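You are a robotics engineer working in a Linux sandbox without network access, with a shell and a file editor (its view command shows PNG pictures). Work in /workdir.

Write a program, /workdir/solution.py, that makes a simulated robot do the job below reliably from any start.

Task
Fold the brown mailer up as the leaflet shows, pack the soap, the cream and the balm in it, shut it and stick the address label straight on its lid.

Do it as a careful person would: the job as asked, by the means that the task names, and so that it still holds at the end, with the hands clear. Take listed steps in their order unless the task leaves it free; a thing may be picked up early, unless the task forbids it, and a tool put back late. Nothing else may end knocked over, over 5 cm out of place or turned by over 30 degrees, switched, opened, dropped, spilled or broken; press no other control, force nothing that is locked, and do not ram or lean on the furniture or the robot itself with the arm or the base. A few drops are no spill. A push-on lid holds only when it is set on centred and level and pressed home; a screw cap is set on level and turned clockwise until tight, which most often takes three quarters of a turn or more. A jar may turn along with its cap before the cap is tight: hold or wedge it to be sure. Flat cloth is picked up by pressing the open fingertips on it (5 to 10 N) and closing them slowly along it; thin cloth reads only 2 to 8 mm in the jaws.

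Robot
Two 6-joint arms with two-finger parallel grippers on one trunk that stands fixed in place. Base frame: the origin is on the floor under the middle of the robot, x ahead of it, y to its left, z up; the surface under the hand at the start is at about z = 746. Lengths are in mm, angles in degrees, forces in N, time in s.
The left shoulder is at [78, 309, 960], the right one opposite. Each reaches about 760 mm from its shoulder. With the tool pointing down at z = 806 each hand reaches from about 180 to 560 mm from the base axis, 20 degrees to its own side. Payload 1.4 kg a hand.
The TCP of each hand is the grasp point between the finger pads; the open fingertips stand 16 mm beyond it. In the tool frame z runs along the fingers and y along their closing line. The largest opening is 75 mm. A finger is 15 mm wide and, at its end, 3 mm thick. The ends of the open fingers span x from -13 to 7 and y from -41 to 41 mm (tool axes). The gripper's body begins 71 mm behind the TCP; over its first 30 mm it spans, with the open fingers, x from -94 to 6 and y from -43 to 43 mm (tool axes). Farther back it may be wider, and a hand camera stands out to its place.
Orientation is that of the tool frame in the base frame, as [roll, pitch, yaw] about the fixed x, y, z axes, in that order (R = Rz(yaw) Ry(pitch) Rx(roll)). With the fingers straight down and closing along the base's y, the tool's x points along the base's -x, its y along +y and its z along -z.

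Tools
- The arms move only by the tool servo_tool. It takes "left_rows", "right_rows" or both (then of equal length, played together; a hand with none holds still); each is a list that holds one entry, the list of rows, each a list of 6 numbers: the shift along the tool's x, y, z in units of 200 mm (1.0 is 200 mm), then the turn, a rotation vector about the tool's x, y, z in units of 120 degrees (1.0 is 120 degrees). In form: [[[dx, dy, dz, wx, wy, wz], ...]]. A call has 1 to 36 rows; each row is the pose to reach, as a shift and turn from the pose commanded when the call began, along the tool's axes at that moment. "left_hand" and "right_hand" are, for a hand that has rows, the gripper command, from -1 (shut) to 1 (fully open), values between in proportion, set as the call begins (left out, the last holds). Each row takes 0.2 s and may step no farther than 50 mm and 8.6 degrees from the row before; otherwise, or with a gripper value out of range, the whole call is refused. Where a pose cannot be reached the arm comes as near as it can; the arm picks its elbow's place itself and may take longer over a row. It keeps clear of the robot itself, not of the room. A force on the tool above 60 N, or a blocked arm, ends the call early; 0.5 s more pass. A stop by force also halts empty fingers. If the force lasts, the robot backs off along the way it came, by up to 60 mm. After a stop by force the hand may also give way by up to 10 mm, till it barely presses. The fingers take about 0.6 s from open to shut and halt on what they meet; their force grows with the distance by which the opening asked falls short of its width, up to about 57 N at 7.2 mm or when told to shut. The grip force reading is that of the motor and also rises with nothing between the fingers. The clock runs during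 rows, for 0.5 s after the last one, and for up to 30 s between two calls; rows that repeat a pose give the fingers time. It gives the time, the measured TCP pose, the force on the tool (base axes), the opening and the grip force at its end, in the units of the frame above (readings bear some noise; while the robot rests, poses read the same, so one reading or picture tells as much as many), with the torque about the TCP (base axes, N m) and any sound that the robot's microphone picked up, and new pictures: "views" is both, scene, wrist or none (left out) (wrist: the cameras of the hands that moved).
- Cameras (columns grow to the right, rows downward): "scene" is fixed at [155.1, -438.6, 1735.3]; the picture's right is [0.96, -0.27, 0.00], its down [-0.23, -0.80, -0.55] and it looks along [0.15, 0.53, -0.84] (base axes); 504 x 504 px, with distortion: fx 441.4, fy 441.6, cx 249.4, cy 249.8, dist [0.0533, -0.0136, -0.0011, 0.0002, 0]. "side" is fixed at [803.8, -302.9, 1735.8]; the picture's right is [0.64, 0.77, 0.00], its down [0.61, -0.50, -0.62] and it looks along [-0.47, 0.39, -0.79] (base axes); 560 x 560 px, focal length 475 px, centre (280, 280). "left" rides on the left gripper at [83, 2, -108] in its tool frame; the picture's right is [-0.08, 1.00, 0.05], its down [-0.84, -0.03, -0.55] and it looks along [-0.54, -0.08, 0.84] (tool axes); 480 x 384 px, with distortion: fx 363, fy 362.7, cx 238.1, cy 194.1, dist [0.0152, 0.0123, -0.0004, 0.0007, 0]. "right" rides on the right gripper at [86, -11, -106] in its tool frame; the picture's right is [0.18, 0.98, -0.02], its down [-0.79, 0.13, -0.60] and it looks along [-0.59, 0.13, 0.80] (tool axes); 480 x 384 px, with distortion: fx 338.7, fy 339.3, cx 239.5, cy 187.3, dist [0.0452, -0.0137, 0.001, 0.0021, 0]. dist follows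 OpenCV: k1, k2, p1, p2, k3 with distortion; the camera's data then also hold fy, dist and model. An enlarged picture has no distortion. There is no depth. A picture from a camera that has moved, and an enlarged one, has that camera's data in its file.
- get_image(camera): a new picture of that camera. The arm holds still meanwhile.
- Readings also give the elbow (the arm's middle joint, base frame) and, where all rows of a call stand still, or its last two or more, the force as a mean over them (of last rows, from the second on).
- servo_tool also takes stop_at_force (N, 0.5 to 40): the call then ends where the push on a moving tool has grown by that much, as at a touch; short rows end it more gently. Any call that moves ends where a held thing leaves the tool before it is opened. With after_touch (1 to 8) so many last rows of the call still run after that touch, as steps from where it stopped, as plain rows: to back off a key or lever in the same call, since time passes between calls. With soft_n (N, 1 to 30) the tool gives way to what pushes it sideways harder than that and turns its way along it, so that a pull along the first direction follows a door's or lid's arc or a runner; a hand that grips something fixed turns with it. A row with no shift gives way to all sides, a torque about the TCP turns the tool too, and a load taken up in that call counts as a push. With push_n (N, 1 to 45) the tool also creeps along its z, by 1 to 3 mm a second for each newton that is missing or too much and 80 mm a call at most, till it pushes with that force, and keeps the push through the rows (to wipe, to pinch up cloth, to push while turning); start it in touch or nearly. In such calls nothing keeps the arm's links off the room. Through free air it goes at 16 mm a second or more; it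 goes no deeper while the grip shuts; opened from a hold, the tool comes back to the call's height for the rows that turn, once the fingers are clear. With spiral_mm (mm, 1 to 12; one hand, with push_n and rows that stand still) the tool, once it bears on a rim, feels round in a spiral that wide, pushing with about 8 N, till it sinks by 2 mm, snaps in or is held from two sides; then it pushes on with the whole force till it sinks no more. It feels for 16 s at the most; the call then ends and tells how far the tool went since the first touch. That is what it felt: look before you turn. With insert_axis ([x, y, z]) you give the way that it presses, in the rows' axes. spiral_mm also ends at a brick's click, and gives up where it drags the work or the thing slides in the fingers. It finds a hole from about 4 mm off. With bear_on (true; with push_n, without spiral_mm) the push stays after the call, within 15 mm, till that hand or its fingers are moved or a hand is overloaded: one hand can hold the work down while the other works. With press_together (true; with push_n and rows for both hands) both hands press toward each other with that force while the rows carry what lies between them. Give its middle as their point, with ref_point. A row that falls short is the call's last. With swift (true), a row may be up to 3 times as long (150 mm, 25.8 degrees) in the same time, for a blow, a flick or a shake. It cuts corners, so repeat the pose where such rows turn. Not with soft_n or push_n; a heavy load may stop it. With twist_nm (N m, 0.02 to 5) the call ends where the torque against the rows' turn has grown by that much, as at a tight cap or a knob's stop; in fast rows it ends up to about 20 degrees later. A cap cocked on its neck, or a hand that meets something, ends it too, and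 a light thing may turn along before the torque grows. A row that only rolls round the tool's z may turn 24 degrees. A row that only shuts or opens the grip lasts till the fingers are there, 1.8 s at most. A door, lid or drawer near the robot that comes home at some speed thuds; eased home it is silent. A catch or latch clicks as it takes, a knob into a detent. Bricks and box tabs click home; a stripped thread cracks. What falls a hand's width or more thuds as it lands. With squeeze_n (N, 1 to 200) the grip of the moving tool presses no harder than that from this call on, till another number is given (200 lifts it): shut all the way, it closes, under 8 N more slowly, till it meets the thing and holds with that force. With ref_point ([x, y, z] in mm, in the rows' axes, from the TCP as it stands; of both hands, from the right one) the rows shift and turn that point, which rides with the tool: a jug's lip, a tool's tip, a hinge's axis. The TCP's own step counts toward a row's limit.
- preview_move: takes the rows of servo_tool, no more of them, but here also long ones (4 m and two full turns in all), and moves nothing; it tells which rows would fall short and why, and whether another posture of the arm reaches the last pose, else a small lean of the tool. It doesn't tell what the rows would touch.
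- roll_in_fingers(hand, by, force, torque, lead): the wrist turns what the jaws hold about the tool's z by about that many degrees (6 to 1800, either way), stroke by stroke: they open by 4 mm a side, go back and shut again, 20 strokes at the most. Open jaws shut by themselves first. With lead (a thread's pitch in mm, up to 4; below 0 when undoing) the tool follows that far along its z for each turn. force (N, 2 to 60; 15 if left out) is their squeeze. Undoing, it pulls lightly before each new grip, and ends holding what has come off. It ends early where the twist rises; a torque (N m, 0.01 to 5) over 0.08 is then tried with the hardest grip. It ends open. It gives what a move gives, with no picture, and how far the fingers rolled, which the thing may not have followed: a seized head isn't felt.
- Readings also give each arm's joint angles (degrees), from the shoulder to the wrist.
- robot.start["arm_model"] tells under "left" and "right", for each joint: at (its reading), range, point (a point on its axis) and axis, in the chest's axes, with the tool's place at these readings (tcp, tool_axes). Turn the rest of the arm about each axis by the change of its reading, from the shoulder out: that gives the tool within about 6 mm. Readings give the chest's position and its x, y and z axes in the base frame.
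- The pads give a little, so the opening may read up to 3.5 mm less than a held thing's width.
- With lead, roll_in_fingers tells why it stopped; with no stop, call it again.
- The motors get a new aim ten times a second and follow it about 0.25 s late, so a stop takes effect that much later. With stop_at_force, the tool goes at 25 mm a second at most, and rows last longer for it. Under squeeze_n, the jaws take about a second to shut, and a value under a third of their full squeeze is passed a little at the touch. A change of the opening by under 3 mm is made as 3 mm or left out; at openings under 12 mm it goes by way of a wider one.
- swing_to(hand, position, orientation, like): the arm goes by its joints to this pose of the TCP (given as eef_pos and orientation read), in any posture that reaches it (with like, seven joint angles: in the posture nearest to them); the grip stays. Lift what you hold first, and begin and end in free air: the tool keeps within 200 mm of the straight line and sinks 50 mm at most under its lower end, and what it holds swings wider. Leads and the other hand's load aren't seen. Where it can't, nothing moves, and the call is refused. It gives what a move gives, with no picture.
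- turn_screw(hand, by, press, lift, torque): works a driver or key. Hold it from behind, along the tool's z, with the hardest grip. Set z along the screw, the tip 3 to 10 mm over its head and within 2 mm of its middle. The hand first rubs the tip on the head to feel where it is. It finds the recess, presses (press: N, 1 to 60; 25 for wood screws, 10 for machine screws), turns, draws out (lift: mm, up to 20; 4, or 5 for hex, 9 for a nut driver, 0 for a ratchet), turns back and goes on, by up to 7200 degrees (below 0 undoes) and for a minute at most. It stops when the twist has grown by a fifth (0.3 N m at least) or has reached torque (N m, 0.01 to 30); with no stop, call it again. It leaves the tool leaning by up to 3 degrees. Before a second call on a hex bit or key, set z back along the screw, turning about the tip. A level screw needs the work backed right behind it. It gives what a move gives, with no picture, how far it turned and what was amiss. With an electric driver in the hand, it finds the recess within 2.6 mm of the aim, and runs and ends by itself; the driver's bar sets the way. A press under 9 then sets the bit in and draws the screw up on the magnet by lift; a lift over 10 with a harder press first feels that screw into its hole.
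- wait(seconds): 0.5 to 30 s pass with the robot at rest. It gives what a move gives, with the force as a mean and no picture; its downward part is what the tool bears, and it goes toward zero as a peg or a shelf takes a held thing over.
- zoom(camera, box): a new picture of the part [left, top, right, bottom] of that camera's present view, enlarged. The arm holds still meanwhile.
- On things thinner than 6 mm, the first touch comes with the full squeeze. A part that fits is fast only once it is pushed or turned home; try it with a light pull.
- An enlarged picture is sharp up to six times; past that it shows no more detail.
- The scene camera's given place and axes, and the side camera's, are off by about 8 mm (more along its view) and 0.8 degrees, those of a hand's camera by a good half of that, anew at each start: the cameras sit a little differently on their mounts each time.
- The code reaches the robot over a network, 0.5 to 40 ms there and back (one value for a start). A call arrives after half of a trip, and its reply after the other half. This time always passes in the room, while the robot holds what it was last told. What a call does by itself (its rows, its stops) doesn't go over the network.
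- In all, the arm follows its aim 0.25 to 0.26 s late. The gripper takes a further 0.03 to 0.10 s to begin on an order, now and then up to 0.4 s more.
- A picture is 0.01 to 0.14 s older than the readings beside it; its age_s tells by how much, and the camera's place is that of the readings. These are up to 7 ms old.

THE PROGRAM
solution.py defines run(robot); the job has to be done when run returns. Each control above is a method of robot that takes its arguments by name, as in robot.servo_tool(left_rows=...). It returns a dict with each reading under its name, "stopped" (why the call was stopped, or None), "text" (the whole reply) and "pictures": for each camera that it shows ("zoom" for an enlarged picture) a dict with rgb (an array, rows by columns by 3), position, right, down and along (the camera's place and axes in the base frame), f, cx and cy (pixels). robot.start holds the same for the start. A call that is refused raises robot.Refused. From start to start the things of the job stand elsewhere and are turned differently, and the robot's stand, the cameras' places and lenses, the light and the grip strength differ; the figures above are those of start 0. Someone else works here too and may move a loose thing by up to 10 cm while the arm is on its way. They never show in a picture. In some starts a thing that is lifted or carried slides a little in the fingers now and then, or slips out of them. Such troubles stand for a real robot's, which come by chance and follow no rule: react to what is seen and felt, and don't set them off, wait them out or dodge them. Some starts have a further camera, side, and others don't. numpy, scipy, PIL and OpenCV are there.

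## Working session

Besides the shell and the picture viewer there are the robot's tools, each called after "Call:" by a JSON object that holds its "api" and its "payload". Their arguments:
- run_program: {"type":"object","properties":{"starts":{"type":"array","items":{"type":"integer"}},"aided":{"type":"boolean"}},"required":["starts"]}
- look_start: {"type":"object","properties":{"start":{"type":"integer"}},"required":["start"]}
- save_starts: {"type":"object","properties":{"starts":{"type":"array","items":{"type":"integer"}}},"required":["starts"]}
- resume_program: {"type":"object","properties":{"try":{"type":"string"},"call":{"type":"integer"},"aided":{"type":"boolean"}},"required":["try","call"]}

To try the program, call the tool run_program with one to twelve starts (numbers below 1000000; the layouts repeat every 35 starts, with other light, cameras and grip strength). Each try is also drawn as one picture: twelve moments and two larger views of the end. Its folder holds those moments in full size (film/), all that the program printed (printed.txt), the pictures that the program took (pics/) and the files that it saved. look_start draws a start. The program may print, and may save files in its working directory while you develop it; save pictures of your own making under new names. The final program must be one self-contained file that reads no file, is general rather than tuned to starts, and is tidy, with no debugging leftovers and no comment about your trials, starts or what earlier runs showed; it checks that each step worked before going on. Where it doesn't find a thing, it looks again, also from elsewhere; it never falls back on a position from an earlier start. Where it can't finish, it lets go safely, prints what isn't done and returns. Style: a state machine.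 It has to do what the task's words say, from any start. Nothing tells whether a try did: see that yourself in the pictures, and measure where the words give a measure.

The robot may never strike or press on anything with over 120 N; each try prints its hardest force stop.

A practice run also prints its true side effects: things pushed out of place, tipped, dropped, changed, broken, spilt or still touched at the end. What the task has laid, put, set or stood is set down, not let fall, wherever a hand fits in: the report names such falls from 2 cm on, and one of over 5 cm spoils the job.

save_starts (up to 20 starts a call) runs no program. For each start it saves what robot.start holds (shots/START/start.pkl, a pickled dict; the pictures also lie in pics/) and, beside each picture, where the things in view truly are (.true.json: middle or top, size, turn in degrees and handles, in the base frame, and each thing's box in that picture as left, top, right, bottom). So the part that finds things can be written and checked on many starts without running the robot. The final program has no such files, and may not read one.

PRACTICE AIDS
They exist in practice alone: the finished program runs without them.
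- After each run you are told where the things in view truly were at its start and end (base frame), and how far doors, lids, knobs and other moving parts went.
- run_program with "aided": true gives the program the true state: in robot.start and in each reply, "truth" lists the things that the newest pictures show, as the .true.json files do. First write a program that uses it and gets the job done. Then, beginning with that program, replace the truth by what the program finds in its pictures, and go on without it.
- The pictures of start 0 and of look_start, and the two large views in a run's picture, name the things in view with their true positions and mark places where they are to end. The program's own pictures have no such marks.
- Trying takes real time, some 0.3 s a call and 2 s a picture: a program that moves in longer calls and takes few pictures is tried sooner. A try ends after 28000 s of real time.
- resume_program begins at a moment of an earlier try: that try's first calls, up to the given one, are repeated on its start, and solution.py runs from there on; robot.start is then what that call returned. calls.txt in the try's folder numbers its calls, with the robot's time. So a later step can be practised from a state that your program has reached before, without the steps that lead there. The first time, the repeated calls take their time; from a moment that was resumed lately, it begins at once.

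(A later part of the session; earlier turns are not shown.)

```bash
cd /workdir && cat src/j_pack.py src/k_lid.py exp/e20.py
```

```text
from i_sides import *  # DEV


# ---------------------------------------------------------------- the goods

GENTLE = 10
# Each lies across the box: how far back, and how the hand is rolled to clear the walls and the lid.
BERTHS = {"cream": (14, -8), "balm": (-18, -1), "soap": (-4, -6)}


class Packer(SideFolder):

    def pick(self, name):
        """Take a carton across its width. Returns the hand's lean and the fingertips' height above its foot."""
        hand, arm = "left", self.arms["left"]
        carton = self.obstacles.pop(name)
        width, height = 2 * carton.half[1], 8
        opening = min(width + 18, 75)

        def at(flip, lean, roll):
            axes = rot(EX, roll) @ rot(EY, lean) @ leaning(0, 0, 0)
            return carton.place @ placed(0, 0, flip) @ tip_pose((0, 0, height - carton.half[2]), axes)

        options = [(abs(b - 20) / 60 + abs(r) / 15, (f, b, r))
                   for f in (0, 180) for b in range(5, 51, 5) for r in range(-24, 25, 6)]
        pick = self.choose(hand, options, [(at, self.angles, opening)])
        pose = at(*pick)
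        above = self.within_reach(hand, shifted(pose @ frame(p=(0, 0, -25)), 15 * EZ))
        self.obstacles[name] = carton
        self.go(hand, above, opening, [pose], 40)
        self.rig.grip(hand, 0, 7, squeeze_n=GENTLE)
        st(self, "gripped " + name, hand); note(lab(name))  # TRACE
        if abs(arm.opening - width) > 8:
            raise Failure(f"the {name} is not in the fingers")
        del self.obstacles[name]
        reach = carton.half[0] - carton.half[1]
        arm.load = [(*p, np.hypot(*carton.half[1:]) + 3)
                    for p in apply(inv(pose) @ carton.place, np.linspace(-reach * EX, reach * EX, 4))]
        self.rig.line(hand, [above], 60)
        return pick[1], height

    def pack(self, name, floor):
        hand, arm = "left", self.arms["left"]
        lean, height = self.pick(name)
        u, roll = BERTHS[name]
        pose = self.place @ placed(u, 0, 90) @ tip_pose((0, 0, floor + height), rot(EX, roll) @ rot(EY, lean) @ leaning(0, 0, 0))
        above = shifted(pose, (HEIGHT + 30 - floor) * (EZ + math.tan(math.radians(roll)) * self.place[:3, 0]))
        self.go(hand, above)
        st(self, "above", hand); note(lab(name))  # TRACE
        self.shove(hand, [shifted(pose, 10 * EZ), pose, pose, pose], [-k * EZ for k in (0, 0, 2, 2)], 50)
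        st(self, "down", hand); note(lab(name))  # TRACE
        arm.load = []
        self.rig.grip(hand, arm.opening + 7, 3, squeeze_n=200)
        self.rig.line(hand, [above], 80)
        st(self, "out", hand); note(lab(name))  # TRACE
from j_pack import *  # DEV


# ---------------------------------------------------------------- the lid

SPRING = 0.64


class Closer(Packer):

    def take_side(self, hand):
        """Grip a finished side wall from above, near its front end."""
        s = SIGN[hand]
        crease = self.rim("bottom", (-12, s * WIDTH), s * 90)

        def at(lean):
            return fork(crease, s, 9.7, 0, -s * lean, MID, 42)

        pose = at(*self.choose(hand, [(abs(b - 48) / 50, (b,)) for b in range(20, 57, 4)], [(at, self.angles, 36)],
                               skip=[n for n in PANELS if n.startswith(hand) and "wing" not in n]))
        self.go(hand, shifted(pose, 36 * EZ), 36, [pose])
        self.rig.grip(hand, 0)
        st(self, "took", hand)  # TRACE
        if not 6 < self.arms[hand].opening < 12:
            raise Failure("the side wall is not in the fingers")
        self.grasp = inv(self.place) @ pose
        self.rig.press(hand, -6 * EZ)

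    def on_wing(self, hand, lean, angle):
        s = SIGN[hand]
        rim = self.rim(hand + " wing", (LID_AT + 66, s * (WING_AT + 26)), 0, self.shape({hand + " wing": angle}))
        return fork(rim, s, THICK, 90, -s * lean)

    def take_wing(self, hand, lean, angle):
        pose = self.on_wing(hand, lean, angle)
        self.go(hand, pose @ frame(p=(0, 0, -50)), 32, [pose])
        self.rig.grip(hand, 0)
        st(self, "wing gripped", hand)  # TRACE
        if not 1 < self.arms[hand].opening < 5:
            raise Failure("the wing is not in the fingers")

    def turn_wing(self, hand):
        """Grip the wing and turn it, so that its crease gives and the lid's does not."""
        wing = hand + " wing"
        now = self.angles.get(wing, 0.0)
        lean, end = self.choose(
            hand, [(abs(b - 45) / 100 + (150 - e) / 50, (b, e)) for b in range(35, 61, 5) for e in range(90, 151, 5)],
            [(lambda b, e, k=k: self.on_wing(hand, b, now + k * (e - now)), self.angles, 30 if k < 1 else THICK)
             for k in (0, 0.6, 1)], skip=[wing])
        rest = SPRING * (end - 11)
        self.take_wing(hand, lean, now)
        self.rig.line(hand, [self.on_wing(hand, lean, a) for a in np.linspace(now, end, 22)])
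        st(self, "wing turned", hand)  # TRACE
        self.rig.call("wait", seconds=3)
        self.rig.line(hand, [self.on_wing(hand, lean, a) for a in np.linspace(end, rest, 10)])
        self.rig.grip(hand, 26, 2)
        self.rig.line(hand, [self.arms[hand].goal @ frame(p=(0, 0, -50))])
        st(self, "wing free", hand)  # TRACE
        self.angles[wing] = rest - 6

    def pinch_wing(self, hand, end=155):
        """One finger pushes the wing on round and pinches it toward the other, which backs the lid."""
        s, opening, inward = SIGN[hand], 38, 30
        crease = self.rim("lid", (LID_AT + 58, s * WING_AT), s * 90)

        def at(lean, out, opening=opening):
            return fork(crease, s, opening, 90, s * lean, out, -2 * (opening > 30))

        lean, = self.choose(hand, [(abs(b - 28) / 60, (b,)) for b in range(12, 37, 4)],
                            [(lambda b, k=k: at(b, k), self.angles, opening) for k in (45, -inward)], skip=[hand + " wing"])
        self.go(hand, at(lean, 50), opening, [at(lean, 18)])
        steps = (0, -15, -inward)
        self.guide(hand, [at(lean, k) for k in steps], [2.2 * crease[:3, :3] @ unit(vec(0, -opening, k)) for k in steps])
        narrow = inward * math.tan(math.radians(180 - end)) + THICK
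        self.shove(hand, [at(lean, -inward, narrow)] * 3, [-3 * crease[:3, 1]] * 3, 40, narrow)
        st(self, "wing pinched", hand)  # TRACE
        self.rig.call("wait", seconds=4)
        self.shove(hand, [at(lean, -inward), at(lean, 30)], [np.zeros(3)] * 2, 70, opening)
        st(self, "wing free", hand)  # TRACE
        self.angles[hand + " wing"] = 88

    def break_tuck(self, hand):
        """Grip the tuck and turn it square, so that its crease gives and the lid's does not."""
        s = SIGN[hand]

        def at(lean, v, angle):
            rim = self.rim("tuck", (TUCK_AT + 30, s * v), 0, self.shape({"tuck": angle, "lid": min(0, 22 - 0.4 * angle)}))
            return fork(rim, s, THICK, 90, -s * lean)

        now = self.angles.get("tuck", 0.0)
        *pick, end = self.choose(
            hand, [(abs(b - 50) / 200 + (100 - e) / 40, (b, v, e))
                   for b in range(20, 76, 5) for v in (15, 35, 55) for e in range(70, 101, 5)],
            [(lambda b, v, e, k=k: at(b, v, now + k * (e - now)), self.angles, 26 if k < 1 else THICK) for k in (0, 0.6, 1)],
            skip=["tuck"])
        rest = SPRING * (end - 11)
        self.go(hand, at(*pick, now) @ frame(p=(0, 0, -60)), 30, [at(*pick, now)])
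        self.rig.grip(hand, 0)
        st(self, "tuck gripped", hand)  # TRACE
        self.rig.line(hand, [at(*pick, a) for a in np.linspace(now, end, 14)], 50)
        st(self, "tuck turned", hand)  # TRACE
        self.rig.call("wait", seconds=3)
        self.rig.line(hand, [at(*pick, a) for a in np.linspace(end, rest, 7)], 50)
        self.rig.grip(hand, 26, 2)
        self.rig.line(hand, [at(*pick, rest) @ frame(p=(0, 0, -60))])
        st(self, "tuck free", hand)  # TRACE
        self.angles["tuck"] = rest

    def shut_lid(self, hand):
        """Two fingertips take the corner between lid and tuck, which curls the tuck in, and swing it into the box.

        The tuck is bent no more than it must be: its spring against the front wall keeps the lid down.
        """
        s, mate, arm, opening = SIGN[hand], other(hand), self.arms[hand], 47
        ahead = self.place[:3, 0]

        def corner(lid):
            return self.rim("lid", (TUCK_AT, 0), 0, self.shape({"lid": lid}))

        def at(lean, tuck, lid, off=0.0):
            tilt = min(92 + lid, 112)
            along = min(47, (opening * math.sin(math.radians(tilt)) - 2) / math.sin(math.radians(tuck)))
            tip = polar(along, tuck) + polar(MID + off, tuck - 90) + (0, MID) + polar(opening, -tilt)
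            tip += polar(6.2 * math.sin(math.radians(lean)), 90 - tilt)
            return fork(corner(lid), s, opening, tilt, -s * lean, *tip)

        start = (self.angles["tuck"], self.angles.get("lid", 0.0), 14)
        lean, = self.choose(hand, [(b / 150, (b,)) for b in range(0, 51, 5)],
                            [(lambda b, k=k: at(b, *k), self.shape({"tuck": k[0], "lid": k[1]}), opening)
                             for k in (start, (110, 66))], False, ["tuck", "lid", "front"])
        self.go(hand, at(lean, *start), opening)
        self.guide(hand, [at(lean, a, 5) for a in (55, 66, 76)], [-0.4 * ahead - 1.8 * EZ, -2.2 * EZ, -2.6 * EZ])
        self.rig.grip(mate, 20, 2)
        out = shifted(self.arms[mate].goal, 32 * EZ - 10 * ahead)
        self.rig.line(mate, [out, shifted(out, 10 * EZ - 60 * s * self.place[:3, 1])])
        self.angles.update(tuck=76, lid=5)
        clear, backstop = self.plan(mate, [self.behind("back", (106, -s * v), {}, off) for v, off in ((30, 12), (0, 0))])
        self.go(mate, clear, 0, [backstop], 40)
        origin, extra = self.place, np.zeros(3)
        for tuck, lid in ((88, 7), (97, 10), (100, 16), (100, 24), (101, 32), (104, 40), (107, 47), (110, 53), (110, 60), (109, 69)):
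            shape = self.shape({"tuck": tuck, "lid": lid})
            on_lid = (220 - 4.2 * (47 + 108 * math.cos(math.radians(tuck)))) / 80
            push = 4.2 * self.panel("tuck", shape)[:3, 2] + on_lid * self.panel("lid", shape)[:3, 2] + extra
            path = through(arm.goal, [at(lean, tuck, lid)], 40)
            pushes = np.linspace(arm.push, push, len(path) + 1)[1:]
            self.rig.play({hand: path, mate: [backstop]}, None,
                          {hand: pushes, mate: [-0.7 * max(p @ ahead, 0) * ahead for p in pushes]})
            self.place = shifted(origin, ((self.arms[mate].tip - apply(backstop, TIP)) @ ahead) * ahead)
            extra = np.clip(extra + 0.6 * arm.lag(at(lean, tuck, lid)), -3.5, 3.5)
            st(self, f"swing {tuck} {lid} {extra} {gap(origin, self.place)[0]:.1f}", hand)  # TRACE

        def on_lid(lid, tilt, opening):
            return fork(corner(lid), s, opening, tilt, -s * lean, -32, -3)

        self.rig.play({hand: [on_lid(72, 125, 60), on_lid(74, 132, 72), on_lid(76, 139, 72)], mate: [backstop]}, {hand: 72},
                      {hand: [-5 * EZ - 0.7 * ahead]})
        st(self, "opened", hand)  # TRACE
        for lid, tilt, force in ((84, 165, 5), (91, 178, 6), (93, 180, 12)):
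            self.shove(hand, [on_lid(lid, tilt, 72)] * 2, [-force * EZ] * 2, 40)
            st(self, "pressed", hand); note(self.rig.heard, tr("lid", "tuck flap"))  # TRACE
        self.rig.line(mate, [clear])
        self.rig.call("wait", seconds=15)
        self.lift_off(hand, 70)
        st(self, "off", hand); note(tr("lid", "tuck flap"))  # TRACE
def main(robot):
    job=revive(Labeller,robot); rig=job.rig; true_obstacles(job); rig.heard=''; true_look(job)
    del job.obstacles['goods']
    for n,p,h in (('soap',(579,367,-118,15),(39,22.5,9)),('cream',(484,358,49,15.5),(52,16,9.5)),('balm',(420,368,-140,15.5),(37.5,11.5,9.5))): job.obstacles[n]=Block(W()@placed(*p),vec(*h))
    P=W()@placed(374,-398,9,75); job.label=Block(P,vec(57,38,0))
    job.obstacles['feeder']=(P@frame(p=(30,0,-40)),vec(56,58,36)); job.obstacles['cloth']=(placed(400,-700,0),vec(400,230,72))
    job.take_side('right'); job.carry('right',placed(390,-30,40)); true_look(job)
    for n,z in (('cream',3),('balm',3),('soap',22)): job.pack(n,z); rig.picture('left')
    job.park('left'); shots(job,apply(job.place,(0,0,40)))
    job.carry('right',placed(390,-30,0)); true_look(job); note(lab('soap'),lab('cream'),lab('balm'))
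    checkpoint(job,'packed')
    job.turn_wing('left'); true_look(job); job.pinch_wing('left'); true_look(job); checkpoint(job,'left wing')
    job.take_side('left'); job.let_go('right'); true_look(job)
    job.turn_wing('right'); true_look(job); job.pinch_wing('right'); true_look(job); checkpoint(job,'wings')
    job.break_tuck('right'); true_look(job); checkpoint(job,'tuck')
    job.shut_lid('right'); job.angles.update(lid=90,tuck=90); true_look(job); job.park('left'); checkpoint(job,'shut')
    job.stick_label(); true_look(job); note(lab(),lab('brown mailer'),tr('lid'))
```

```bash
cd /workdir && cat src/h_walls.py src/i_sides.py exp/e15.py exp/e16.py; cat tools/bm tools/n tools/nn tools/ctx.py tools/mock.py; ls runs | tail -5
```

```text
from f_moves import *  # DEV


# ---------------------------------------------------------------- front and back walls, ears

OVERBEND, SET_AT = 140.0, 150.0


class WallFolder(Mover):
    """Card springs back by about two fifths, so each crease is held far beyond square until it sets."""

    def flap_rim(self, side, u, outer=0.0, roll=0.0):
        angles = {side + " outer": outer, side + " top": roll / 2, side + " inner": roll / 2}
        return self.rim(side + " inner", (u, SIGN[side] * INNER_END), SIGN[side] * 90, angles)

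    def pry(self, hand):
        """Get a fingertip under the side flap: rub its edge up a little, then slide in along the table."""
        arm, way, opening = self.arms[hand], SIGN[hand], 50
        rim, spot = self.flap_rim(hand, -2), vec(0, way * opening / 2, TIP[2])
        inward = -rim[:3, 1]

        def at(out, up, tilt):
            return fork(rim, way, opening, tilt, 0, out, up + 1.9 * math.sin(math.radians(tilt)))

        def table():
            self.rig.press(hand, -3 * EZ, 2)
            return apply(arm.pose, spot)[2] - apply(arm.goal, spot)[2] + 0.3

        self.go(hand, at(5, 22, 12), opening, [at(5, 0, 12)], 40)
        z = table()
        steps = ([(5, 0.6, 0, 0)] * 2 + [(3, 0.6, 0, 0), (1, 0.6, 1, 0)] + [(-0.5, 0.6, 2, 0)] * 2
                 + [(-0.5, 0, 2.5, -4)] * 2 + [(-0.5, 0, 4.5, -1)] * 2 + [(-0.5, k, 4.5, 0.3) for k in (3, 6, 9, 12, 12)])
        self.rig.play({hand: [at(out, z + up, 12) for out, up, _, _ in steps]}, None,
                      {hand: [push * inward + lift * EZ for _, _, push, lift in steps]})
        st(self, "rubbed", hand, spot)  # TRACE
        self.rig.line(hand, [at(6, 11, 12), at(6, 8, 45), at(6, 0, 45)], 50)
        z = table()
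        self.rig.play({hand: [at(out, z, 45) for out in (6, 4, 2, 0, -2, -4, -6, -7)]}, None,
                      {hand: [0 * inward, inward, 2 * inward - 0.3 * EZ]})
        st(self, "wedged", hand, spot)  # TRACE

    def tipping(self, angle):
        return self.panel("bottom", {"bottom": angle}) @ inv(self.place)

    def tip_up(self):
        """Take the left flap and swing the blank up round its front crease, so that the lid leaves the table."""
        hand, swing = "left", 65

        def grasp(roll, lean, opening=THICK):
            return fork(self.flap_rim(hand, 28, 0, roll), 1, opening, 90, lean, depth=24)

        roll, lean = self.choose(
            hand, [(abs(r - 60) / 200 + abs(b) / 100, (r, b)) for r in range(40, 91, 10) for b in range(-10, 31, 10)],
            [(lambda r, b, a=a: self.tipping(a) @ grasp(r, b), {}, THICK) for a in (0, 20, 40, swing)], mate=False)
        self.pry(hand)
        self.rig.line(hand, [fork(self.flap_rim(hand, -2), 1, 50, 48, 0, -18, 9),
                             shifted(grasp(40, lean, 50), -9 * EZ)], 40)
        st(self, "under", hand)  # TRACE
        self.rig.play({hand: [shifted(grasp(40, lean, w), -k * EZ)
                              for w, k in ((34, 9), (18, 9), (3, 8), (3, 4), (3, 0))]}, {hand: 0})
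        st(self, "gripped", hand)  # TRACE
        if self.arms[hand].opening < 1:
            raise Failure("the side flap did not come off the table")
        self.rig.line(hand, [grasp(r, lean) for r in np.arange(40, roll + 1, 10)], 50)
        self.lift_off("right", 12)
        self.hold("right", -88, -45, 18, [{}, {"bottom": swing, "front": swing}])
        self.rig.line(hand, [self.tipping(a) @ grasp(roll, lean) for a in np.arange(5, swing + 1, 5)], 60)
        st(self, "swung", hand)  # TRACE
        self.rig.call("wait", seconds=6)
        self.rig.line(hand, [self.tipping(a) @ grasp(roll, lean) for a in np.arange(swing - 5, 24, -5)], 60)
        self.rig.grip(hand, 30)
        self.rig.line(hand, [self.arms[hand].goal @ frame(p=(0, 0, -50))])
        st(self, "released", hand)  # TRACE

    def behind(self, panel, point, changes, off=0.0):
        """A stop on the outer face of a panel, in the shape that the mailer has after these changes."""
        angles = self.shape(changes)
        place, normal = self.face(panel, (*point, -off), angles)
        return Stop(place, -normal, angles)

    def raise_back(self):
        """Prop the lid on the left fingers, press the bottom down and swing the back wall upright."""
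        stops = [self.behind("lid", (138, 78), {"left wing": 40})] + [
            self.behind("lid", (150, 78), {"bottom": 0, "back": a, "left wing": w})
            for a, w in ((44, 40), (62, 20), (80, 0), (98, 0))]
        poses = self.plan("left", stops, mate=False)
        low = shifted(poses[0], -10 * EZ)
        self.go("left", shifted(low, 80 * self.place[:3, 1]), 0, [low, shifted(low, 6 * EZ)])
        self.lift_off("right", 12)
        self.hold("right", -15, 25, 26, [{"bottom": 0, "back": a} for a in (90, 100)])
        self.shove("left", poses[1:], [-2.5 * s.normal for s in stops[1:]], 35)
        st(self, "raised", "left")  # TRACE
        self.rig.call("wait", seconds=6)
        self.rig.line("left", poses[-2:0:-1], 80)
        self.lift_off("right", 12)
        st(self, "let go", "left")  # TRACE

    def crease(self, hand, panel, point, shapes, force, seconds, rest):
        """Push on a panel's outer face so that the mailer goes through these shapes, and ease back to one of them."""
        stops = [self.behind(panel, point, a, 10 * (i == 0)) for i, a in enumerate(shapes)]
        poses = self.plan(hand, stops)
        self.go(hand, poses[0], 0)
        self.shove(hand, poses, [-force * s.normal * min(1, i / 3) for i, s in enumerate(stops)], 35)
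        st(self, panel, hand)  # TRACE
        self.rig.call("wait", seconds=seconds)
        self.rig.line(hand, poses[rest:-1][::-1], 45)
        st(self, panel, hand)  # TRACE

    def square_back(self, hand):
        self.crease(hand, "lid", (175, SIGN[hand] * 70), [{"back": self.angles["back"]}, {"back": 91}], 2.5, 0.5, 0)
        self.angles["back"] = 88

    def bear_down(self, hand, wall, spot=TIP):
        """Press a wall on over while its ears give way, and keep it there until its crease has set."""
        arm, force = self.arms[hand], 20.0
        push = unit(self.panel(wall, {wall: OVERBEND})[:3, 2] - 2.2 * EZ)
        for _ in range(8):
            self.rig.press(hand, force * push, 5)
            u, _, z = apply(inv(self.place) @ arm.pose, spot)
            along = DEPTH + (u if wall == "front" else -u)
            angle = 180 - math.degrees(math.atan2(z - 5, along))
            st(self, f"{wall} {force:.0f} N {angle:.0f}", hand)  # TRACE
            force = np.clip(force + np.clip(1.3 * (SET_AT - angle), -7, 5) - 1.5, 5, 30)
        self.rig.press(hand, 3 * push, 3)
        self.angles.update({wall: 88, f"left {wall} ear": -14, f"right {wall} ear": -14})

    def set_back(self):
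        self.hold("right", 0, -188, 36, [{"back": a} for a in range(70, 145, 8)], 72)
        now = self.angles["back"]
        steps = np.linspace(now, OVERBEND - 4, 1 + math.ceil((OVERBEND - now) / 25))
        stops = [self.behind("lid", (144, 72), {"back": a}, 9 * (a == now)) for a in steps]
        stops += [self.behind("lid", (128, 55), {"back": OVERBEND}), self.behind("back", (113, 35), {"back": OVERBEND + 4})]
        stops[-1].lean = 15
        poses = self.plan("left", stops)
        self.go("left", poses[0], 0)
        self.shove("left", poses, [-s.normal * 4 * min(1, (s.angles["back"] - now) / 90) for s in stops], 35)
        st(self, "back", "left")  # TRACE
        self.bear_down("left", "back")
        self.rig.line("left", poses[max(0, np.searchsorted(steps, 82) - 1):-1][::-1], 80)
        st(self, "back", "left")  # TRACE

    def set_front(self):
        """Carry the front wall's edge up on an open finger, then push it on over with the fingertip."""
        hand, opening = "left", 26
        crease = self.rim("bottom", (-DEPTH, 26), 180)
        steps = [self.angles["front"] - 8] + [a for a in range(40, 146, 15) if a > self.angles["front"] + 5]

        def at(way, tilt, lean, angle, out=0.0):
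            edge = 62.6 * vec(math.cos(math.radians(angle)), math.sin(math.radians(angle))) + (0, MID)
            slope = math.radians(max(angle, 90 - tilt))
            tip = edge - 11 * vec(math.cos(slope), math.sin(slope))
            return fork(crease, way, opening, tilt, lean, tip[0] + MID + out, max(tip[1], 5))

        pick = self.choose(
            hand, [(abs(t - 20) / 40 + abs(b) / 100, (w, t, b)) for w in (1, -1) for t in (8, 14, 20) for b in (-20, 0, 20)],
            [(lambda w, t, b, a=a: at(w, t, b, a, 6), self.shape({"front": 0}), opening) for a in (steps[0], 90, 145)])
        first = at(*pick, steps[0], 6)
        self.go(hand, shifted(first, 40 * EZ), opening, [first])
        poses = [at(*pick, a) for a in steps]
        self.shove(hand, poses, [max(0, a - 25) / 24 * self.panel("front", {"front": a})[:3, 2] for a in steps], 11)
        st(self, "front", hand)  # TRACE
        self.bear_down(hand, "front", vec(0, pick[0] * opening / 2, TIP[2]))
        self.rig.line(hand, [at(*pick, a) for a in (130, 110, 90, 70)] + [shifted(at(*pick, 70), 30 * EZ)], 80)
        st(self, "front", hand)  # TRACE

    def fold_ear(self, side, wall):
        """The push is low on the ear, so that it hardly tips the wall that carries it."""
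        ear, end = f"{side} {wall} ear", 157
        now, upright = self.angles.get(ear, 0.0), self.angles[wall]
        steps = np.linspace(now, end, 1 + math.ceil((end - now) / 24))
        sunk = min(upright, 76) if wall == "back" else upright
        shapes = [{ear: a, wall: np.interp(a, (90, end), (upright, sunk))} for a in steps]
        point = (70 if wall == "back" else -68, SIGN[side] * 139)
        self.crease(side, ear, point, shapes, 2.0, 8, max(0, np.searchsorted(steps, 86) - 1))
        self.angles.update({ear: 93, wall: sunk})
from h_walls import *  # DEV


# ---------------------------------------------------------------- the double side walls

def polar(length, angle):
    return length * vec(math.cos(math.radians(angle)), math.sin(math.radians(angle)))


def heading_of(pose):
    return math.degrees(math.atan2(pose[1, 0], pose[0, 0]))


def on_flap(outer, roll, along):
    """How far out from the side crease, and how high, a point on the inner wall's outer face is."""
    return (polar(TOP_AT - WIDTH, outer) + polar(INNER_AT - TOP_AT, outer + roll / 2) + polar(along, outer + roll)
            + polar(MID, outer + roll - 90) + (0, MID))


class SideFolder(WallFolder):

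    def take_front(self, hand, shapes=()):
        """Grip the front wall from above. That squares it, and the box then goes with this hand."""
        s, opening = SIGN[hand], 44
        upright = self.shape({"front": 90})

        def at(way, lean, v):
            return fork(self.rim("front", (-DEPTH - HEIGHT, s * v), 180, upright), way, THICK, 90, lean, depth=28)

        options = [(w, b, v) for w in (1, -1) for b in range(-40, 41, 10) for v in (24, 40, 56)]
        centres, radii, _ = body_spheres(self.arms[hand], [at(*o) for o in options], 0)
        across = (radii - s * apply(inv(self.place), centres)[..., 1]).max(1)
        pose = at(*self.choose(hand, list(zip(across / 80, options)),
                               [(at, {**upright, **a}, opening) for a in shapes or [{}]], False, ["front"]))
        self.go(hand, shifted(pose, 45 * EZ), opening, [pose])
        self.rig.grip(hand, 0)
        st(self, "took", hand)  # TRACE
        if not 1 < self.arms[hand].opening < 5:
            raise Failure("the front wall is not in the fingers")
        self.rig.press(hand, -12 * EZ)
        slip = gap(self.place, self.arms[hand].pose)[:3] - gap(self.place, pose)[:3]
        self.angles, self.grasp = upright, shifted(inv(self.place) @ pose, slip * EY)
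        self.follow(hand)

    def follow(self, hand):
        """The box stands where the hand that grips it has got to."""
        pose = self.arms[hand].pose
        turn = placed(0, 0, heading_of(pose @ inv(self.grasp)))
        self.place = shifted(turn, (pose[:3, 3] - apply(turn, self.grasp[:3, 3])) * vec(1, 1, 0))

    def carry(self, hand, place):
        """Slide the held box to another place."""
        self.shove(hand, [place @ self.grasp] * 2, [np.zeros(3), -8 * EZ], 50)
        self.follow(hand)

    def lean_front(self, hand, angle):
        """Swing the gripped front wall round its crease."""
        poses = [self.panel("front", {"front": a}) @ inv(self.panel("front")) @ self.place @ self.grasp
                 for a in np.linspace(self.angles["front"], angle, 4)[1:]]
        self.shove(hand, poses, [-8 * EZ] * 3, 40)
        self.angles["front"], self.grasp = angle, inv(self.place) @ poses[-1]
        self.follow(hand)

    def heel(self, hand, angle):
        """Roll the held box so that its flap on the far side from this hand leaves the table."""
        pose = self.place @ hinge(vec(0, SIGN[hand] * WIDTH, 0), -SIGN[hand] * EX, angle) @ self.grasp
        self.shove(hand, [pose, pose], [np.zeros(3), -12 * EZ * (angle == 0)], 40)
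        if angle == 0:
            self.follow(hand)

    def raise_flap(self, hand):
        """Carry the side flap up by its edge until the outer wall stands and the inner wall leans in."""
        s, opening = SIGN[hand], 30
        crease = self.rim("bottom", (-2, s * WIDTH), s * 90)
        length = INNER_END - INNER_AT

        def at(lean, outer, roll):
            tilt = np.interp(outer, (10, 90), (40, 25))
            tip = on_flap(outer, roll, length) - polar(15, max(outer + roll, 90 - tilt))
            return fork(crease, s, opening, tilt, -s * lean * min(1, outer / 60), tip[0], max(tip[1], 4))

        steps = ((10, 8), (25, 12), (45, 16), (65, 22), (82, 32), (92, 50), (94, 75))
        lean, = self.choose(hand, [(b / 200, (b,)) for b in range(0, 41, 5)],
                            [(lambda b, k=k: at(b, *k), self.angles, opening) for k in steps[2::2]])
        self.go(hand, fork(crease, s, 50, 40, 0, 180, 75), 50)
        self.heel(other(hand), 12)
        st(self, "heeled", other(hand))  # TRACE
        self.rig.line(hand, [fork(crease, s, 50, 40, 0, *tip) for tip in ((150, 56), (108, 38))], 50)
        self.heel(other(hand), 0)
        crease = self.rim("bottom", (-2, s * WIDTH), s * 90)
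        st(self, "under", hand)  # TRACE
        self.shove(hand, [at(lean, *k) for k in steps[1:]], [crease[:3, :3] @ vec(0, *polar(1, sum(k) + 90)) for k in steps[1:]],
                   60, opening)
        st(self, "flap up", hand)  # TRACE
        self.rig.call("wait", seconds=5)
        self.rig.line(hand, [at(lean, *k) for k in ((85, 55), (65, 40), (45, 28), (32, 22))], 80)
        st(self, "flap eased", hand)  # TRACE

    def roll_flap(self, hand):
        """One finger rolls the inner wall over the ears, the other backs the outer wall; then they pinch."""
        s, wide = SIGN[hand], 62
        crease = self.rim("bottom", (28, s * WIDTH), s * 90)
        outer, roll = self.angles[hand + " outer"], self.angles[hand + " top"] + self.angles[hand + " inner"]

        def over(lean, outer, roll, tilt, off=0.0):
            tip = on_flap(outer, roll, 38) + polar(off + 1, outer + roll - 90) + polar(wide, -tilt)
            less = np.interp(outer + roll, (80, 200), (lean - 22, 0))
            return shifted(fork(crease, s, wide, tilt, s * (less - lean), *tip), -1.2 * less * self.place[:3, 0])

        def astride(lean, opening, height, tilt):
            return fork(crease, s, opening, tilt, -s * lean, MID, height)

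        steep = np.clip(112 - outer - roll, 20, 50)
        steps = [(outer, roll, steep, 10), ((outer + 85) / 2, roll + 8, steep), (86, 55, 22), (92, 80, 20), (92, 108, 15)]
        lean, = self.choose(hand, [(b / 50, (b,)) for b in (44, 48)],
                            [(lambda b: over(b, *steps[0]), self.angles, wide),
                             (lambda b: over(b, *steps[-1]), self.angles, wide),
                             (lambda b: astride(b, 12, 25, 0), self.angles, 30)],
                            skip=[n for n in PANELS if n.startswith(hand) and "wing" not in n])
        self.go(hand, over(lean, *steps[0]), wide)
        self.shove(hand, [over(lean, *k) for k in steps[1:]],
                   [crease[:3, :3] @ vec(0, *polar(1 + k[1] / 40, k[0] + k[1] + 90)) for k in steps[1:]], 45)
        st(self, "over", hand)  # TRACE
        for opening, height, tilt in ((52, 38, 6), (36, 30, 2), (20, 28, 0)):
            self.shove(hand, [astride(lean, opening, height, tilt)] * 2, [-1.5 * EZ] * 2, 50, opening)
            st(self, "pinch", hand)  # TRACE
        self.rig.play({hand: [astride(lean, 9, 26, 0)] * 5}, {hand: 0})
        st(self, "shut", hand); note(self.rig.heard)  # TRACE
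        touch = 66 - 79 * math.cos(math.radians(lean)) + 6.5 * math.sin(math.radians(lean))
        if "click" not in self.rig.heard:
            self.rig.grip(hand, 0, squeeze_n=9)
            for force in (14, 26):
                self.shove(hand, [astride(lean, 9, touch, 0)] * 3, [-force * EZ] * 3, 30)
                st(self, "press", hand); note(self.rig.heard)  # TRACE
            self.rig.grip(hand, 0, squeeze_n=200)
        self.rig.heard = ""
        self.rig.grip(hand, 24)
        st(self, "open", hand)  # TRACE
        self.rig.grip(hand, 0)
        self.angles.update({f"{hand} {part}": 90.0 for part in ("outer", "top", "inner", "front ear", "back ear")})

    def let_go(self, hand, opening=36, height=55):
        self.rig.grip(hand, opening, 2)
        self.rig.line(hand, [shifted(self.arms[hand].goal, height * EZ)])
def main(robot):
    job=revive(SideFolder,robot); rig=job.rig; true_obstacles(job)
    true_look(job)
    job.set_back(); true_look(job)
    job.set_front(); true_look(job); checkpoint(job,'walls')
    for w in ('back','front'): job.fold_ear('left',w); true_look(job)
    job.lift_off('right',40)
    job.take_front('left',[{'back':88}]); job.carry('left',placed(390,40,0)); true_look(job); checkpoint(job,'held')
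    for w in ('back','front'): job.fold_ear('right',w); true_look(job)
    job.square_back('right'); true_look(job); checkpoint(job,'ears')
    job.raise_flap('right'); job.angles.update({'right outer':40,'right top':25,'right inner':8}); true_look(job); checkpoint(job,'flap up')
    job.roll_flap('right'); note(rig.heard); job.park('right'); snap(job,130,at=(0,-60,40)); checkpoint(job,'rolled')
def main(robot):
    job=revive(SideFolder,robot); rig=job.rig; true_obstacles(job)
    job.roll_flap('right'); job.follow('left'); job.grasp=inv(job.place)@job.arms['right'].pose; job.let_go('left'); true_look(job); checkpoint(job,'right done')
    job.carry('right',placed(390,-30,0))
    job.raise_flap('left'); job.angles.update({'left outer':40,'left top':25,'left inner':8}); true_look(job); checkpoint(job,'flap up')
    job.roll_flap('left'); job.let_go('right'); job.let_go('left'); job.park('right'); job.park('left'); snap(job,130,at=(0,0,60)); true_look(job); checkpoint(job,'rolled')
#!/bin/sh
# build + mock: tools/bm exp runs/../ck.pkl [start]
cd /workdir; python3 tools/build.py exp/$1.py ${2:+runs/$2} && timeout 200 python3 tools/mock.py ${3:-31} | cut -c1-440 | grep -v " at \[\|^ *[~^]*$" | tail -${4:-14}
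#!/bin/sh
cd /workdir; grep -v "^ *[~^]*$" $(tools/last)/notes.txt | sed 's/TRUE //; s/  */ /g' | cut -c1-${1:-230}
#!/bin/sh
cd /workdir; tools/n | grep -v "plan \|search\|choose\|s\] $" | sed 's/ F \[[^]]*\]//' | cut -c1-${1:-200}; date
"""ctx(ck) -> namespace of the dev build and a revived job (no robot)"""
import sys,glob,pickle,zlib,base64
def ctx(ck,cls='Mover',extra=''):
    s='\n'.join(l for f in sorted(glob.glob('/workdir/src/[a-z]_*.py')) for l in open(f).read().split('\n') if not l.endswith('# DEV'))
    g={'__name__':'sol'}; exec(compile(s+'\n'+extra,'all.py','exec'),g); open('/tmp/all.py','w').write(s)
    g['CHECKPOINT']=base64.b64encode(zlib.compress(open('/workdir/runs/'+ck,'rb').read()))
    return g,g['revive'](g[cls],None)
"""dry run of solution.py with an ideal fake robot (no physics); pictures are those of the start"""
import sys,pickle,os,numpy as np
from scipy.spatial.transform import Rotation
g={'__name__':'sol'}; exec(compile(open('/workdir/solution.py').read(),'solution.py','exec'),g)
def width():
    f=sys._getframe()
    while f:
        n=f.f_code.co_name
        if n in('take_side','roll_flap'): return 8.6
        if n=='pick': return f.f_locals.get('width',30)
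        f=f.f_back
    return 2
class R:
    Refused=RuntimeError
    def __init__(s,n):
        s.start=pickle.load(open(f'/workdir/shots/{n}/start.pkl','rb')); s.r={k:v for k,v in s.start.items() if k not in('pictures','arm_model')}; s.r['pictures']={}; s.first=True
    def servo_tool(s,**k):
        job=g['DEV']['job']; n=0
        for h,a in job.arms.items():
            if s.first: s.r[h+'_grip_width']=a.opening
            if h+'_rows' in k:
                rows=np.array(k[h+'_rows'][0]); n=len(rows); assert n<=36
                rows=np.r_[np.zeros((1,6)),rows]; m=3 if k.get('swift') else 1
                assert np.linalg.norm(np.diff(rows[:,:3],axis=0),axis=1).max()*200<=50*m,'step'
                Q=Rotation.from_rotvec(rows[:,3:]*120,degrees=True); assert np.degrees((Q[:-1].inv()*Q[1:]).magnitude().max())<=8.6*m,'turn'
            T=a.chain.links(a.wanted)[0]; s.r[h+'_eef_pos']=list(T[:3,3]); s.r[h+'_orientation']=list(Rotation.from_matrix(T[:3,:3]).as_euler('xyz',degrees=True))
            s.r[h+'_joint angles']=list(np.insert(a.wanted,2,0))
            if h+'_hand' in k: s.r[h+'_grip_width']=max(width(),37.5*(k[h+'_hand']+1))
        s.first=False; s.r['clock']+=.2*n+.55
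        return dict(s.r)
    def preview_move(s,**k): print('p',end='',flush=True); return dict(text='')
    def wait(s,seconds): return dict(s.r)
    def get_image(s,camera): return dict(stopped=None,pictures={camera:s.start['pictures'][camera]})
    def zoom(s,camera,box): return dict(stopped=None,pictures={'zoom':s.start['pictures'][camera]})
os.makedirs('/tmp/mock',exist_ok=True); os.chdir('/tmp/mock')
g['MOCK']=True
g['run'](R(int(sys.argv[1]) if len(sys.argv)>1 else 0)); print(open('notes.txt').read())
058_start31
059_start31
061_start31
062_start31
063_start31
```

```bash
cd /workdir && tools/n 260 | sed -n 1,40p; ls runs/063_start31 runs/063_start31/film; cat tools/show.py tools/t11.py
```

```text
[211 0s] look [0. 0. 0.] Rfront ear=90 Rinner=93 Router=90 Rtop=87 box[388, -27, 746] yaw-2 tilt0
[211 0s] choose right (36,) [0.]
[213 448s] took r at [-11.7 -94.8 42.2] err [0.3 0.1 0.2] F [ 0. -0.3 0.6] w 8.60 Linner=98 Rback ear=90 back=89 front=90
[219 452s] look [1.1 0.1 0.2] box[392, -36, 746] yaw39 tilt0
[219 452s] choose left (180, 20, 0) [0.]
[221 459s] gripped cream l at [317.8 250.9 11.9] err [-1.5 1.9 -2.1] F [ 0.5 -0.1 0.8] w 30.80 
[221 459s] [481.0, 360.0, 760.0] 49.0 0 [750.0, 769.0]
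[223 466s] above l at [ 2.7 1.5 99.1] err [ 1.4 1.5 -1.9] F [ 2.5 -2.2 1.1] w 30.80 Ltop=81
[223 466s] [392.0, -38.0, 846.0] -51.0 8 [834.0, 858.0]
[224 469s] down l at [ 3. -28.8 58.4] err [-11. -28.8 47.4] F [-8.6 7.5 17.5] w 30.80 box[408, -52, 746] yaw36 tilt0
[224 469s] [413.0, -60.0, 809.0] -53.0 10 [790.0, 827.0]
[226 472s] out l at [ 2.4 -0.2 100.7] err [ 1. -0.2 -0.3] F [-1.6 3.2 -0.7] w 37.80 Rtop=88 box[406, -50, 746] yaw37 tilt0
[226 472s] [412.0, -58.0, 757.0] -54.0 0 [747.0, 767.0]
[227 472s] choose left (0, 20, 0) [0.]
[229 482s] gripped balm l at [273.7 296.7 13.5] err [-1.9 -0.1 -0.5] F [-0.6 -0.1 0.2] w 22.60 box[405, -48, 746] yaw37 tilt0
[229 482s] [419.0, 368.0, 759.0] -140.0 0 [750.0, 769.0]
[231 489s] above l at [-21.4 1.4 100.8] err [-1.8 1.4 -0.2] F [0.6 0.4 1.4] w 22.60 box[404, -48, 746] yaw37 tilt0
[231 489s] [375.0, -52.0, 846.0] 129.0 1 [836.0, 856.0]
[232 492s] down l at [-21.5 -4.5 27.4] err [-3.5 -4.5 16.4] F [-1.3 2.7 10.5] w 23.00 Louter=90
[232 492s] [380.0, -57.0, 775.0] 129.0 3 [765.0, 785.0]
[234 495s] out l at [-21.3 0.6 99.6] err [-1.7 0.6 -1.4] F [ 0.4 0. -0.3] w 30.00 
[234 495s] [379.0, -59.0, 759.0] 125.0 90 [747.0, 771.0]
[235 495s] choose left (0, 20, 0) [0.]
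[237 506s] gripped soap l at [398.9 198.2 9.3] err [-0.1 1.7 -4.7] F [-0.5 -0.1 0. ] w 45.20 
[237 506s] [576.0, 369.0, 759.0] -118.0 0 [750.0, 768.0]
[239 514s] above l at [-11.6 3. 95.8] err [-0.1 3. -5.2] F [-1.4 0. 0.9] w 45.20 box[404, -47, 746] yaw37 tilt0
[239 514s] [378.0, -43.0, 846.0] 129.0 6 [834.0, 857.0]
[240 517s] down l at [-2.9 2.9 31.2] err [1.1 2.9 1.2] F [-1.3 1.6 6. ] w 45.20 
[240 517s] [387.0, -37.0, 782.0] 129.0 5 [771.0, 793.0]
[242 519s] out l at [ -8.9 -0.2 100.3] err [ 2.5 -0.2 -0.7] F [-1.5 3.2 -0.8] w 52.30 
[242 519s] [389.0, -35.0, 778.0] 129.0 6 [767.0, 790.0]
[251 526s] look [0.9 0.5 0.7] box[393, -35, 746] yaw0 tilt0
[251 526s] [381.0, -23.0, 779.0] 95.0 6 [767.0, 790.0] [392.0, -49.0, 757.0] -89.0 0 [747.0, 767.0] [360.0, -34.0, 759.0] 91.0 90 [747.0, 771.0]
[251 526s] == CHECKPOINT packed 
[251 526s] choose left (55, 90) [0. 0. 0.]
[253 534s] wing gripped l at [ 60.6 113.1 128.3] err [ 0.6 0.6 -2.1] F [-1.8 0.1 0.4] w 2.00 Llid wing=-6
[254 539s] wing turned l at [ 31.1 88.2 128. ] err [-0.4 1.5 -2.5] F [-2.5 4.8 0.5] w 2.00 Llid wing=89 box[392, -35, 746] yaw0 tilt0
[258 547s] wing free l at [ 5.6 128.2 160.7] err [-0.3 -1. 1.3] F [ 2.4 -2.7 -1.7] w 26.10 Llid wing=49 box[393, -36, 746] yaw0 tilt0
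[262 547s] look [ 0.9 -0.5 0.7] 
[262 547s] choose left (20,) [0. 0.7]
runs/063_start31:
calls.txt
ck_251.pkl
ck_273.pkl
ck_304.pkl
ck_315.pkl
ck_345.pkl
film
film.png
log.pkl
notes.txt
pics
printed.txt
solution.py

runs/063_start31/film:
00_443s.png
01_466s.png
02_492s.png
03_519s.png
04_547s.png
05_580s.png
06_614s.png
07_647s.png
08_684s.png
09_721s.png
10_762s.png
11_762s.png
"""show.py [run] [-c cols] [-s scale] [-n from to] [-k cams]: contact sheet of a run's pictures"""
import sys,glob,pickle,cv2,numpy as np,argparse
sys.path.insert(0,'/workdir/tools')
from sheet import sheet
p=argparse.ArgumentParser(); p.add_argument('run',nargs='?'); p.add_argument('-c',type=int,default=3); p.add_argument('-s',type=int,default=420); p.add_argument('-n',type=int,nargs=2,default=(0,99999)); p.add_argument('-i',type=int,nargs='*'); p.add_argument('-k',default='')
a=p.parse_args()
run=sorted(glob.glob('/workdir/runs/'+(a.run or '')+'*'))[-1]
ims=[]
for e in pickle.load(open(run+'/log.pkl','rb')):
    for c,pic in e['reply'].get('pictures',{}).items():
        if a.n[0]<=e['n']<=a.n[1] and (not a.k or c in a.k) and (not a.i or e['n'] in a.i):
            im=pic['rgb']; k=a.s/im.shape[1]; im=cv2.resize((255*np.clip(im/np.percentile(im,99.5),0,1)**.75).astype(np.uint8),None,fx=k,fy=k,interpolation=cv2.INTER_AREA if k<1 else cv2.INTER_CUBIC)
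            cv2.putText(im,'%d %s'%(e['n'],c),(4,16),0,.5,(0,255,255),1); ims.append(im)
print(run,len(ims)); ims=ims or [__import__('numpy').zeros((20,20,3),'uint8')]; sheet(ims,min(a.c,len(ims)),'/workdir/view/a.png')
from ctx import ctx
g,job=ctx('049_start31/ck_207.pkl','Closer'); globals().update({k:v for k,v in g.items() if k!='__name__'})
job.obstacles={}; job.angles['back']=90; job.angles['left wing']=0
def grip(flip,lean,roll): return placed(0,0,flip)@tip_pose((0,0,7),rot(EX,roll)@rot(EY,lean)@leaning(0,0,0))
arm=job.arms['left']
def clr(pose,w):
    c,r,m=body_spheres(arm,pose,w)
    return [int((card_distance(c,P,job.angles,[k for k in PANELS if k not in n])-r).min()) for n in (['front'],['back'],['lid','left wing','right wing'],['tuck'])]+[int(m)]
for xyz in ((390,-30,25),(390,-30,40),(390,-30,55),(390,-90,25)):
  P=job.place=placed(*xyz); print(xyz,'holder',[round(float(job.strain('right',[fork(job.rim('bottom',(-12,-WIDTH),-90),-1,9.7,0,b,MID,42)],job.angles,10,PANELS,False)[0]),1) for b in (20,30,40,48)])
  for nm,z,w,u,roll in (('cream',3,36,14,-8),('balm',3,28,-19,-2),('soap',22,56,-4,-6)):
    print('  ',nm,[(b,clr(P@placed(u,0,0,z)@grip(90,b,roll),w)) for b in (0,20,45)])
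```

```bash
cd /workdir && python3 -c "
import cv2,numpy as np
ims=[cv2.imread('runs/063_start31/film/%s'%n) for n in ('01_466s.png','02_492s.png')]
print(ims[0].shape); cv2.imwrite('view/a.png',np.hstack(ims))"; python3 tools/show.py 063 -c 3 -s 400 -n 220 247; cp view/a.png view/b.png;  python3 -c "
import cv2,numpy as np
ims=[cv2.imread('runs/063_start31/film/%s'%n) for n in ('01_466s.png','02_492s.png')]
cv2.imwrite('view/a.png',np.hstack(ims))"
```

```text
(400, 640, 3)
/workdir/runs/063_start31 5
```

View /workdir/view/a.png

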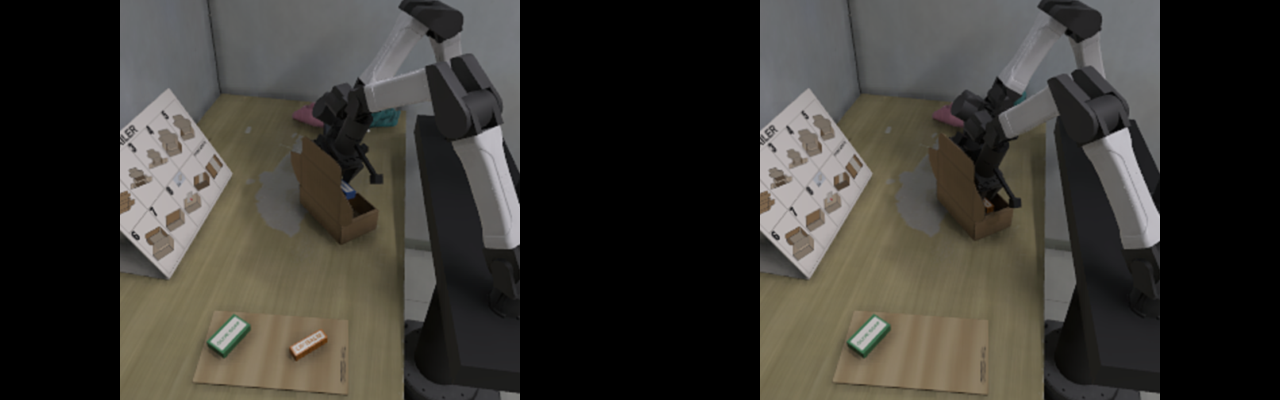

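View /workdir/view/b.png

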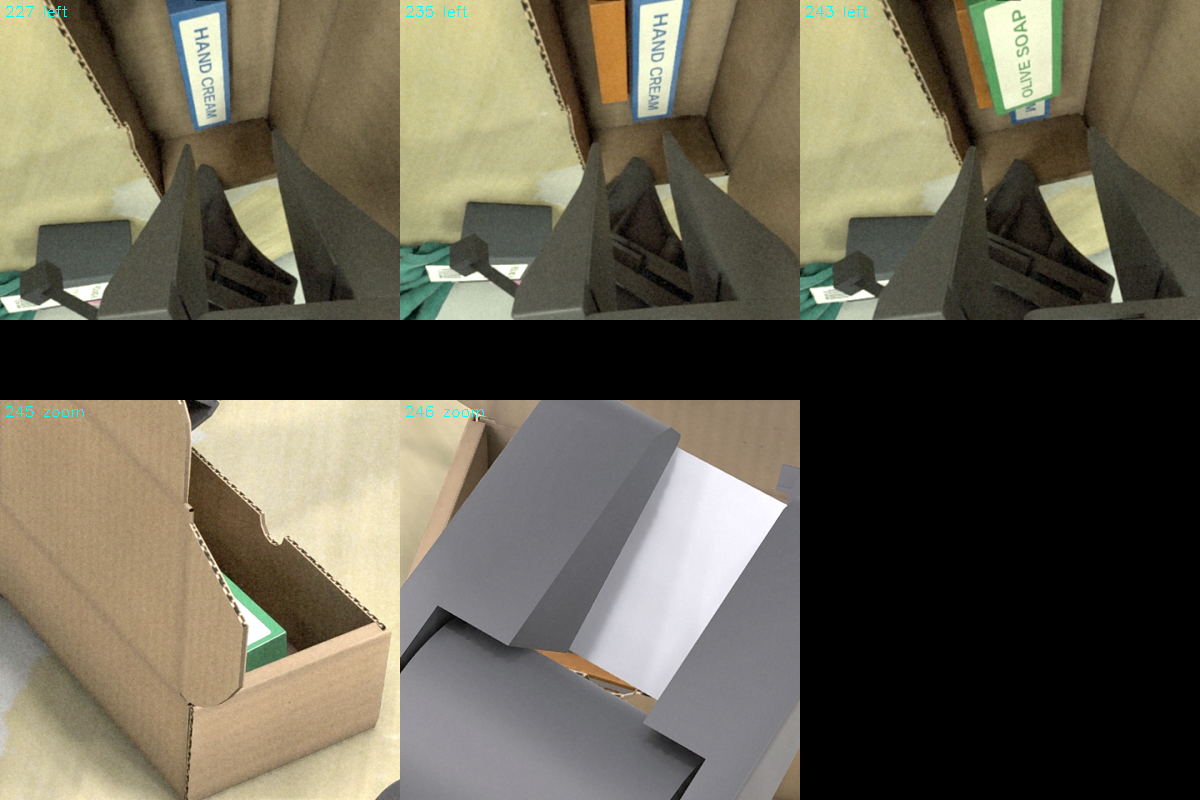

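```bash
cd /workdir
cat > tools/t12.py <<'E'
from ctx import ctx
import pickle
g,job=ctx('063_start31/ck_251.pkl','Closer'); globals().update({k:v for k,v in g.items() if k!='__name__'})
L={e['n']:e for e in pickle.load(open('/workdir/runs/063_start31/log.pkl','rb'))}
for n,w in ((223,31),(224,31),(232,23),(240,45)):
    e=L[n]; job.place=e['place']; job.angles=e['angles']
    for h,a in job.arms.items(): a.q,a.slack,a.opening=e['q'][h]; a.wanted=a.q
    print(n,why(job,'left',e['pose']['left'],job.angles,w))
e=L[224]
draw(job,{'left':e['pose']['left']},None,{'left':31},k=0.9)
E
cd tools && python3 t12.py
```

```text
223 q[48 39 79 43 96 -9] margin 45 plate 125 table 114 mate -2 tuck 23 boxes [38, 248, 246, 381]
224 q[ 47  42  86  26  93 -10] margin 62 plate 123 table 72 mate -6 lid 19 boxes [38, 223, 233, 361]
232 q[48 45 86 29 90 -6] margin 59 plate 97 table 44 mate -11 front 9 boxes [38, 220, 251, 359]
240 q[48 45 86 31 94 -8] margin 57 plate 102 table 46 mate -9 front 13 boxes [38, 223, 243, 362]
```

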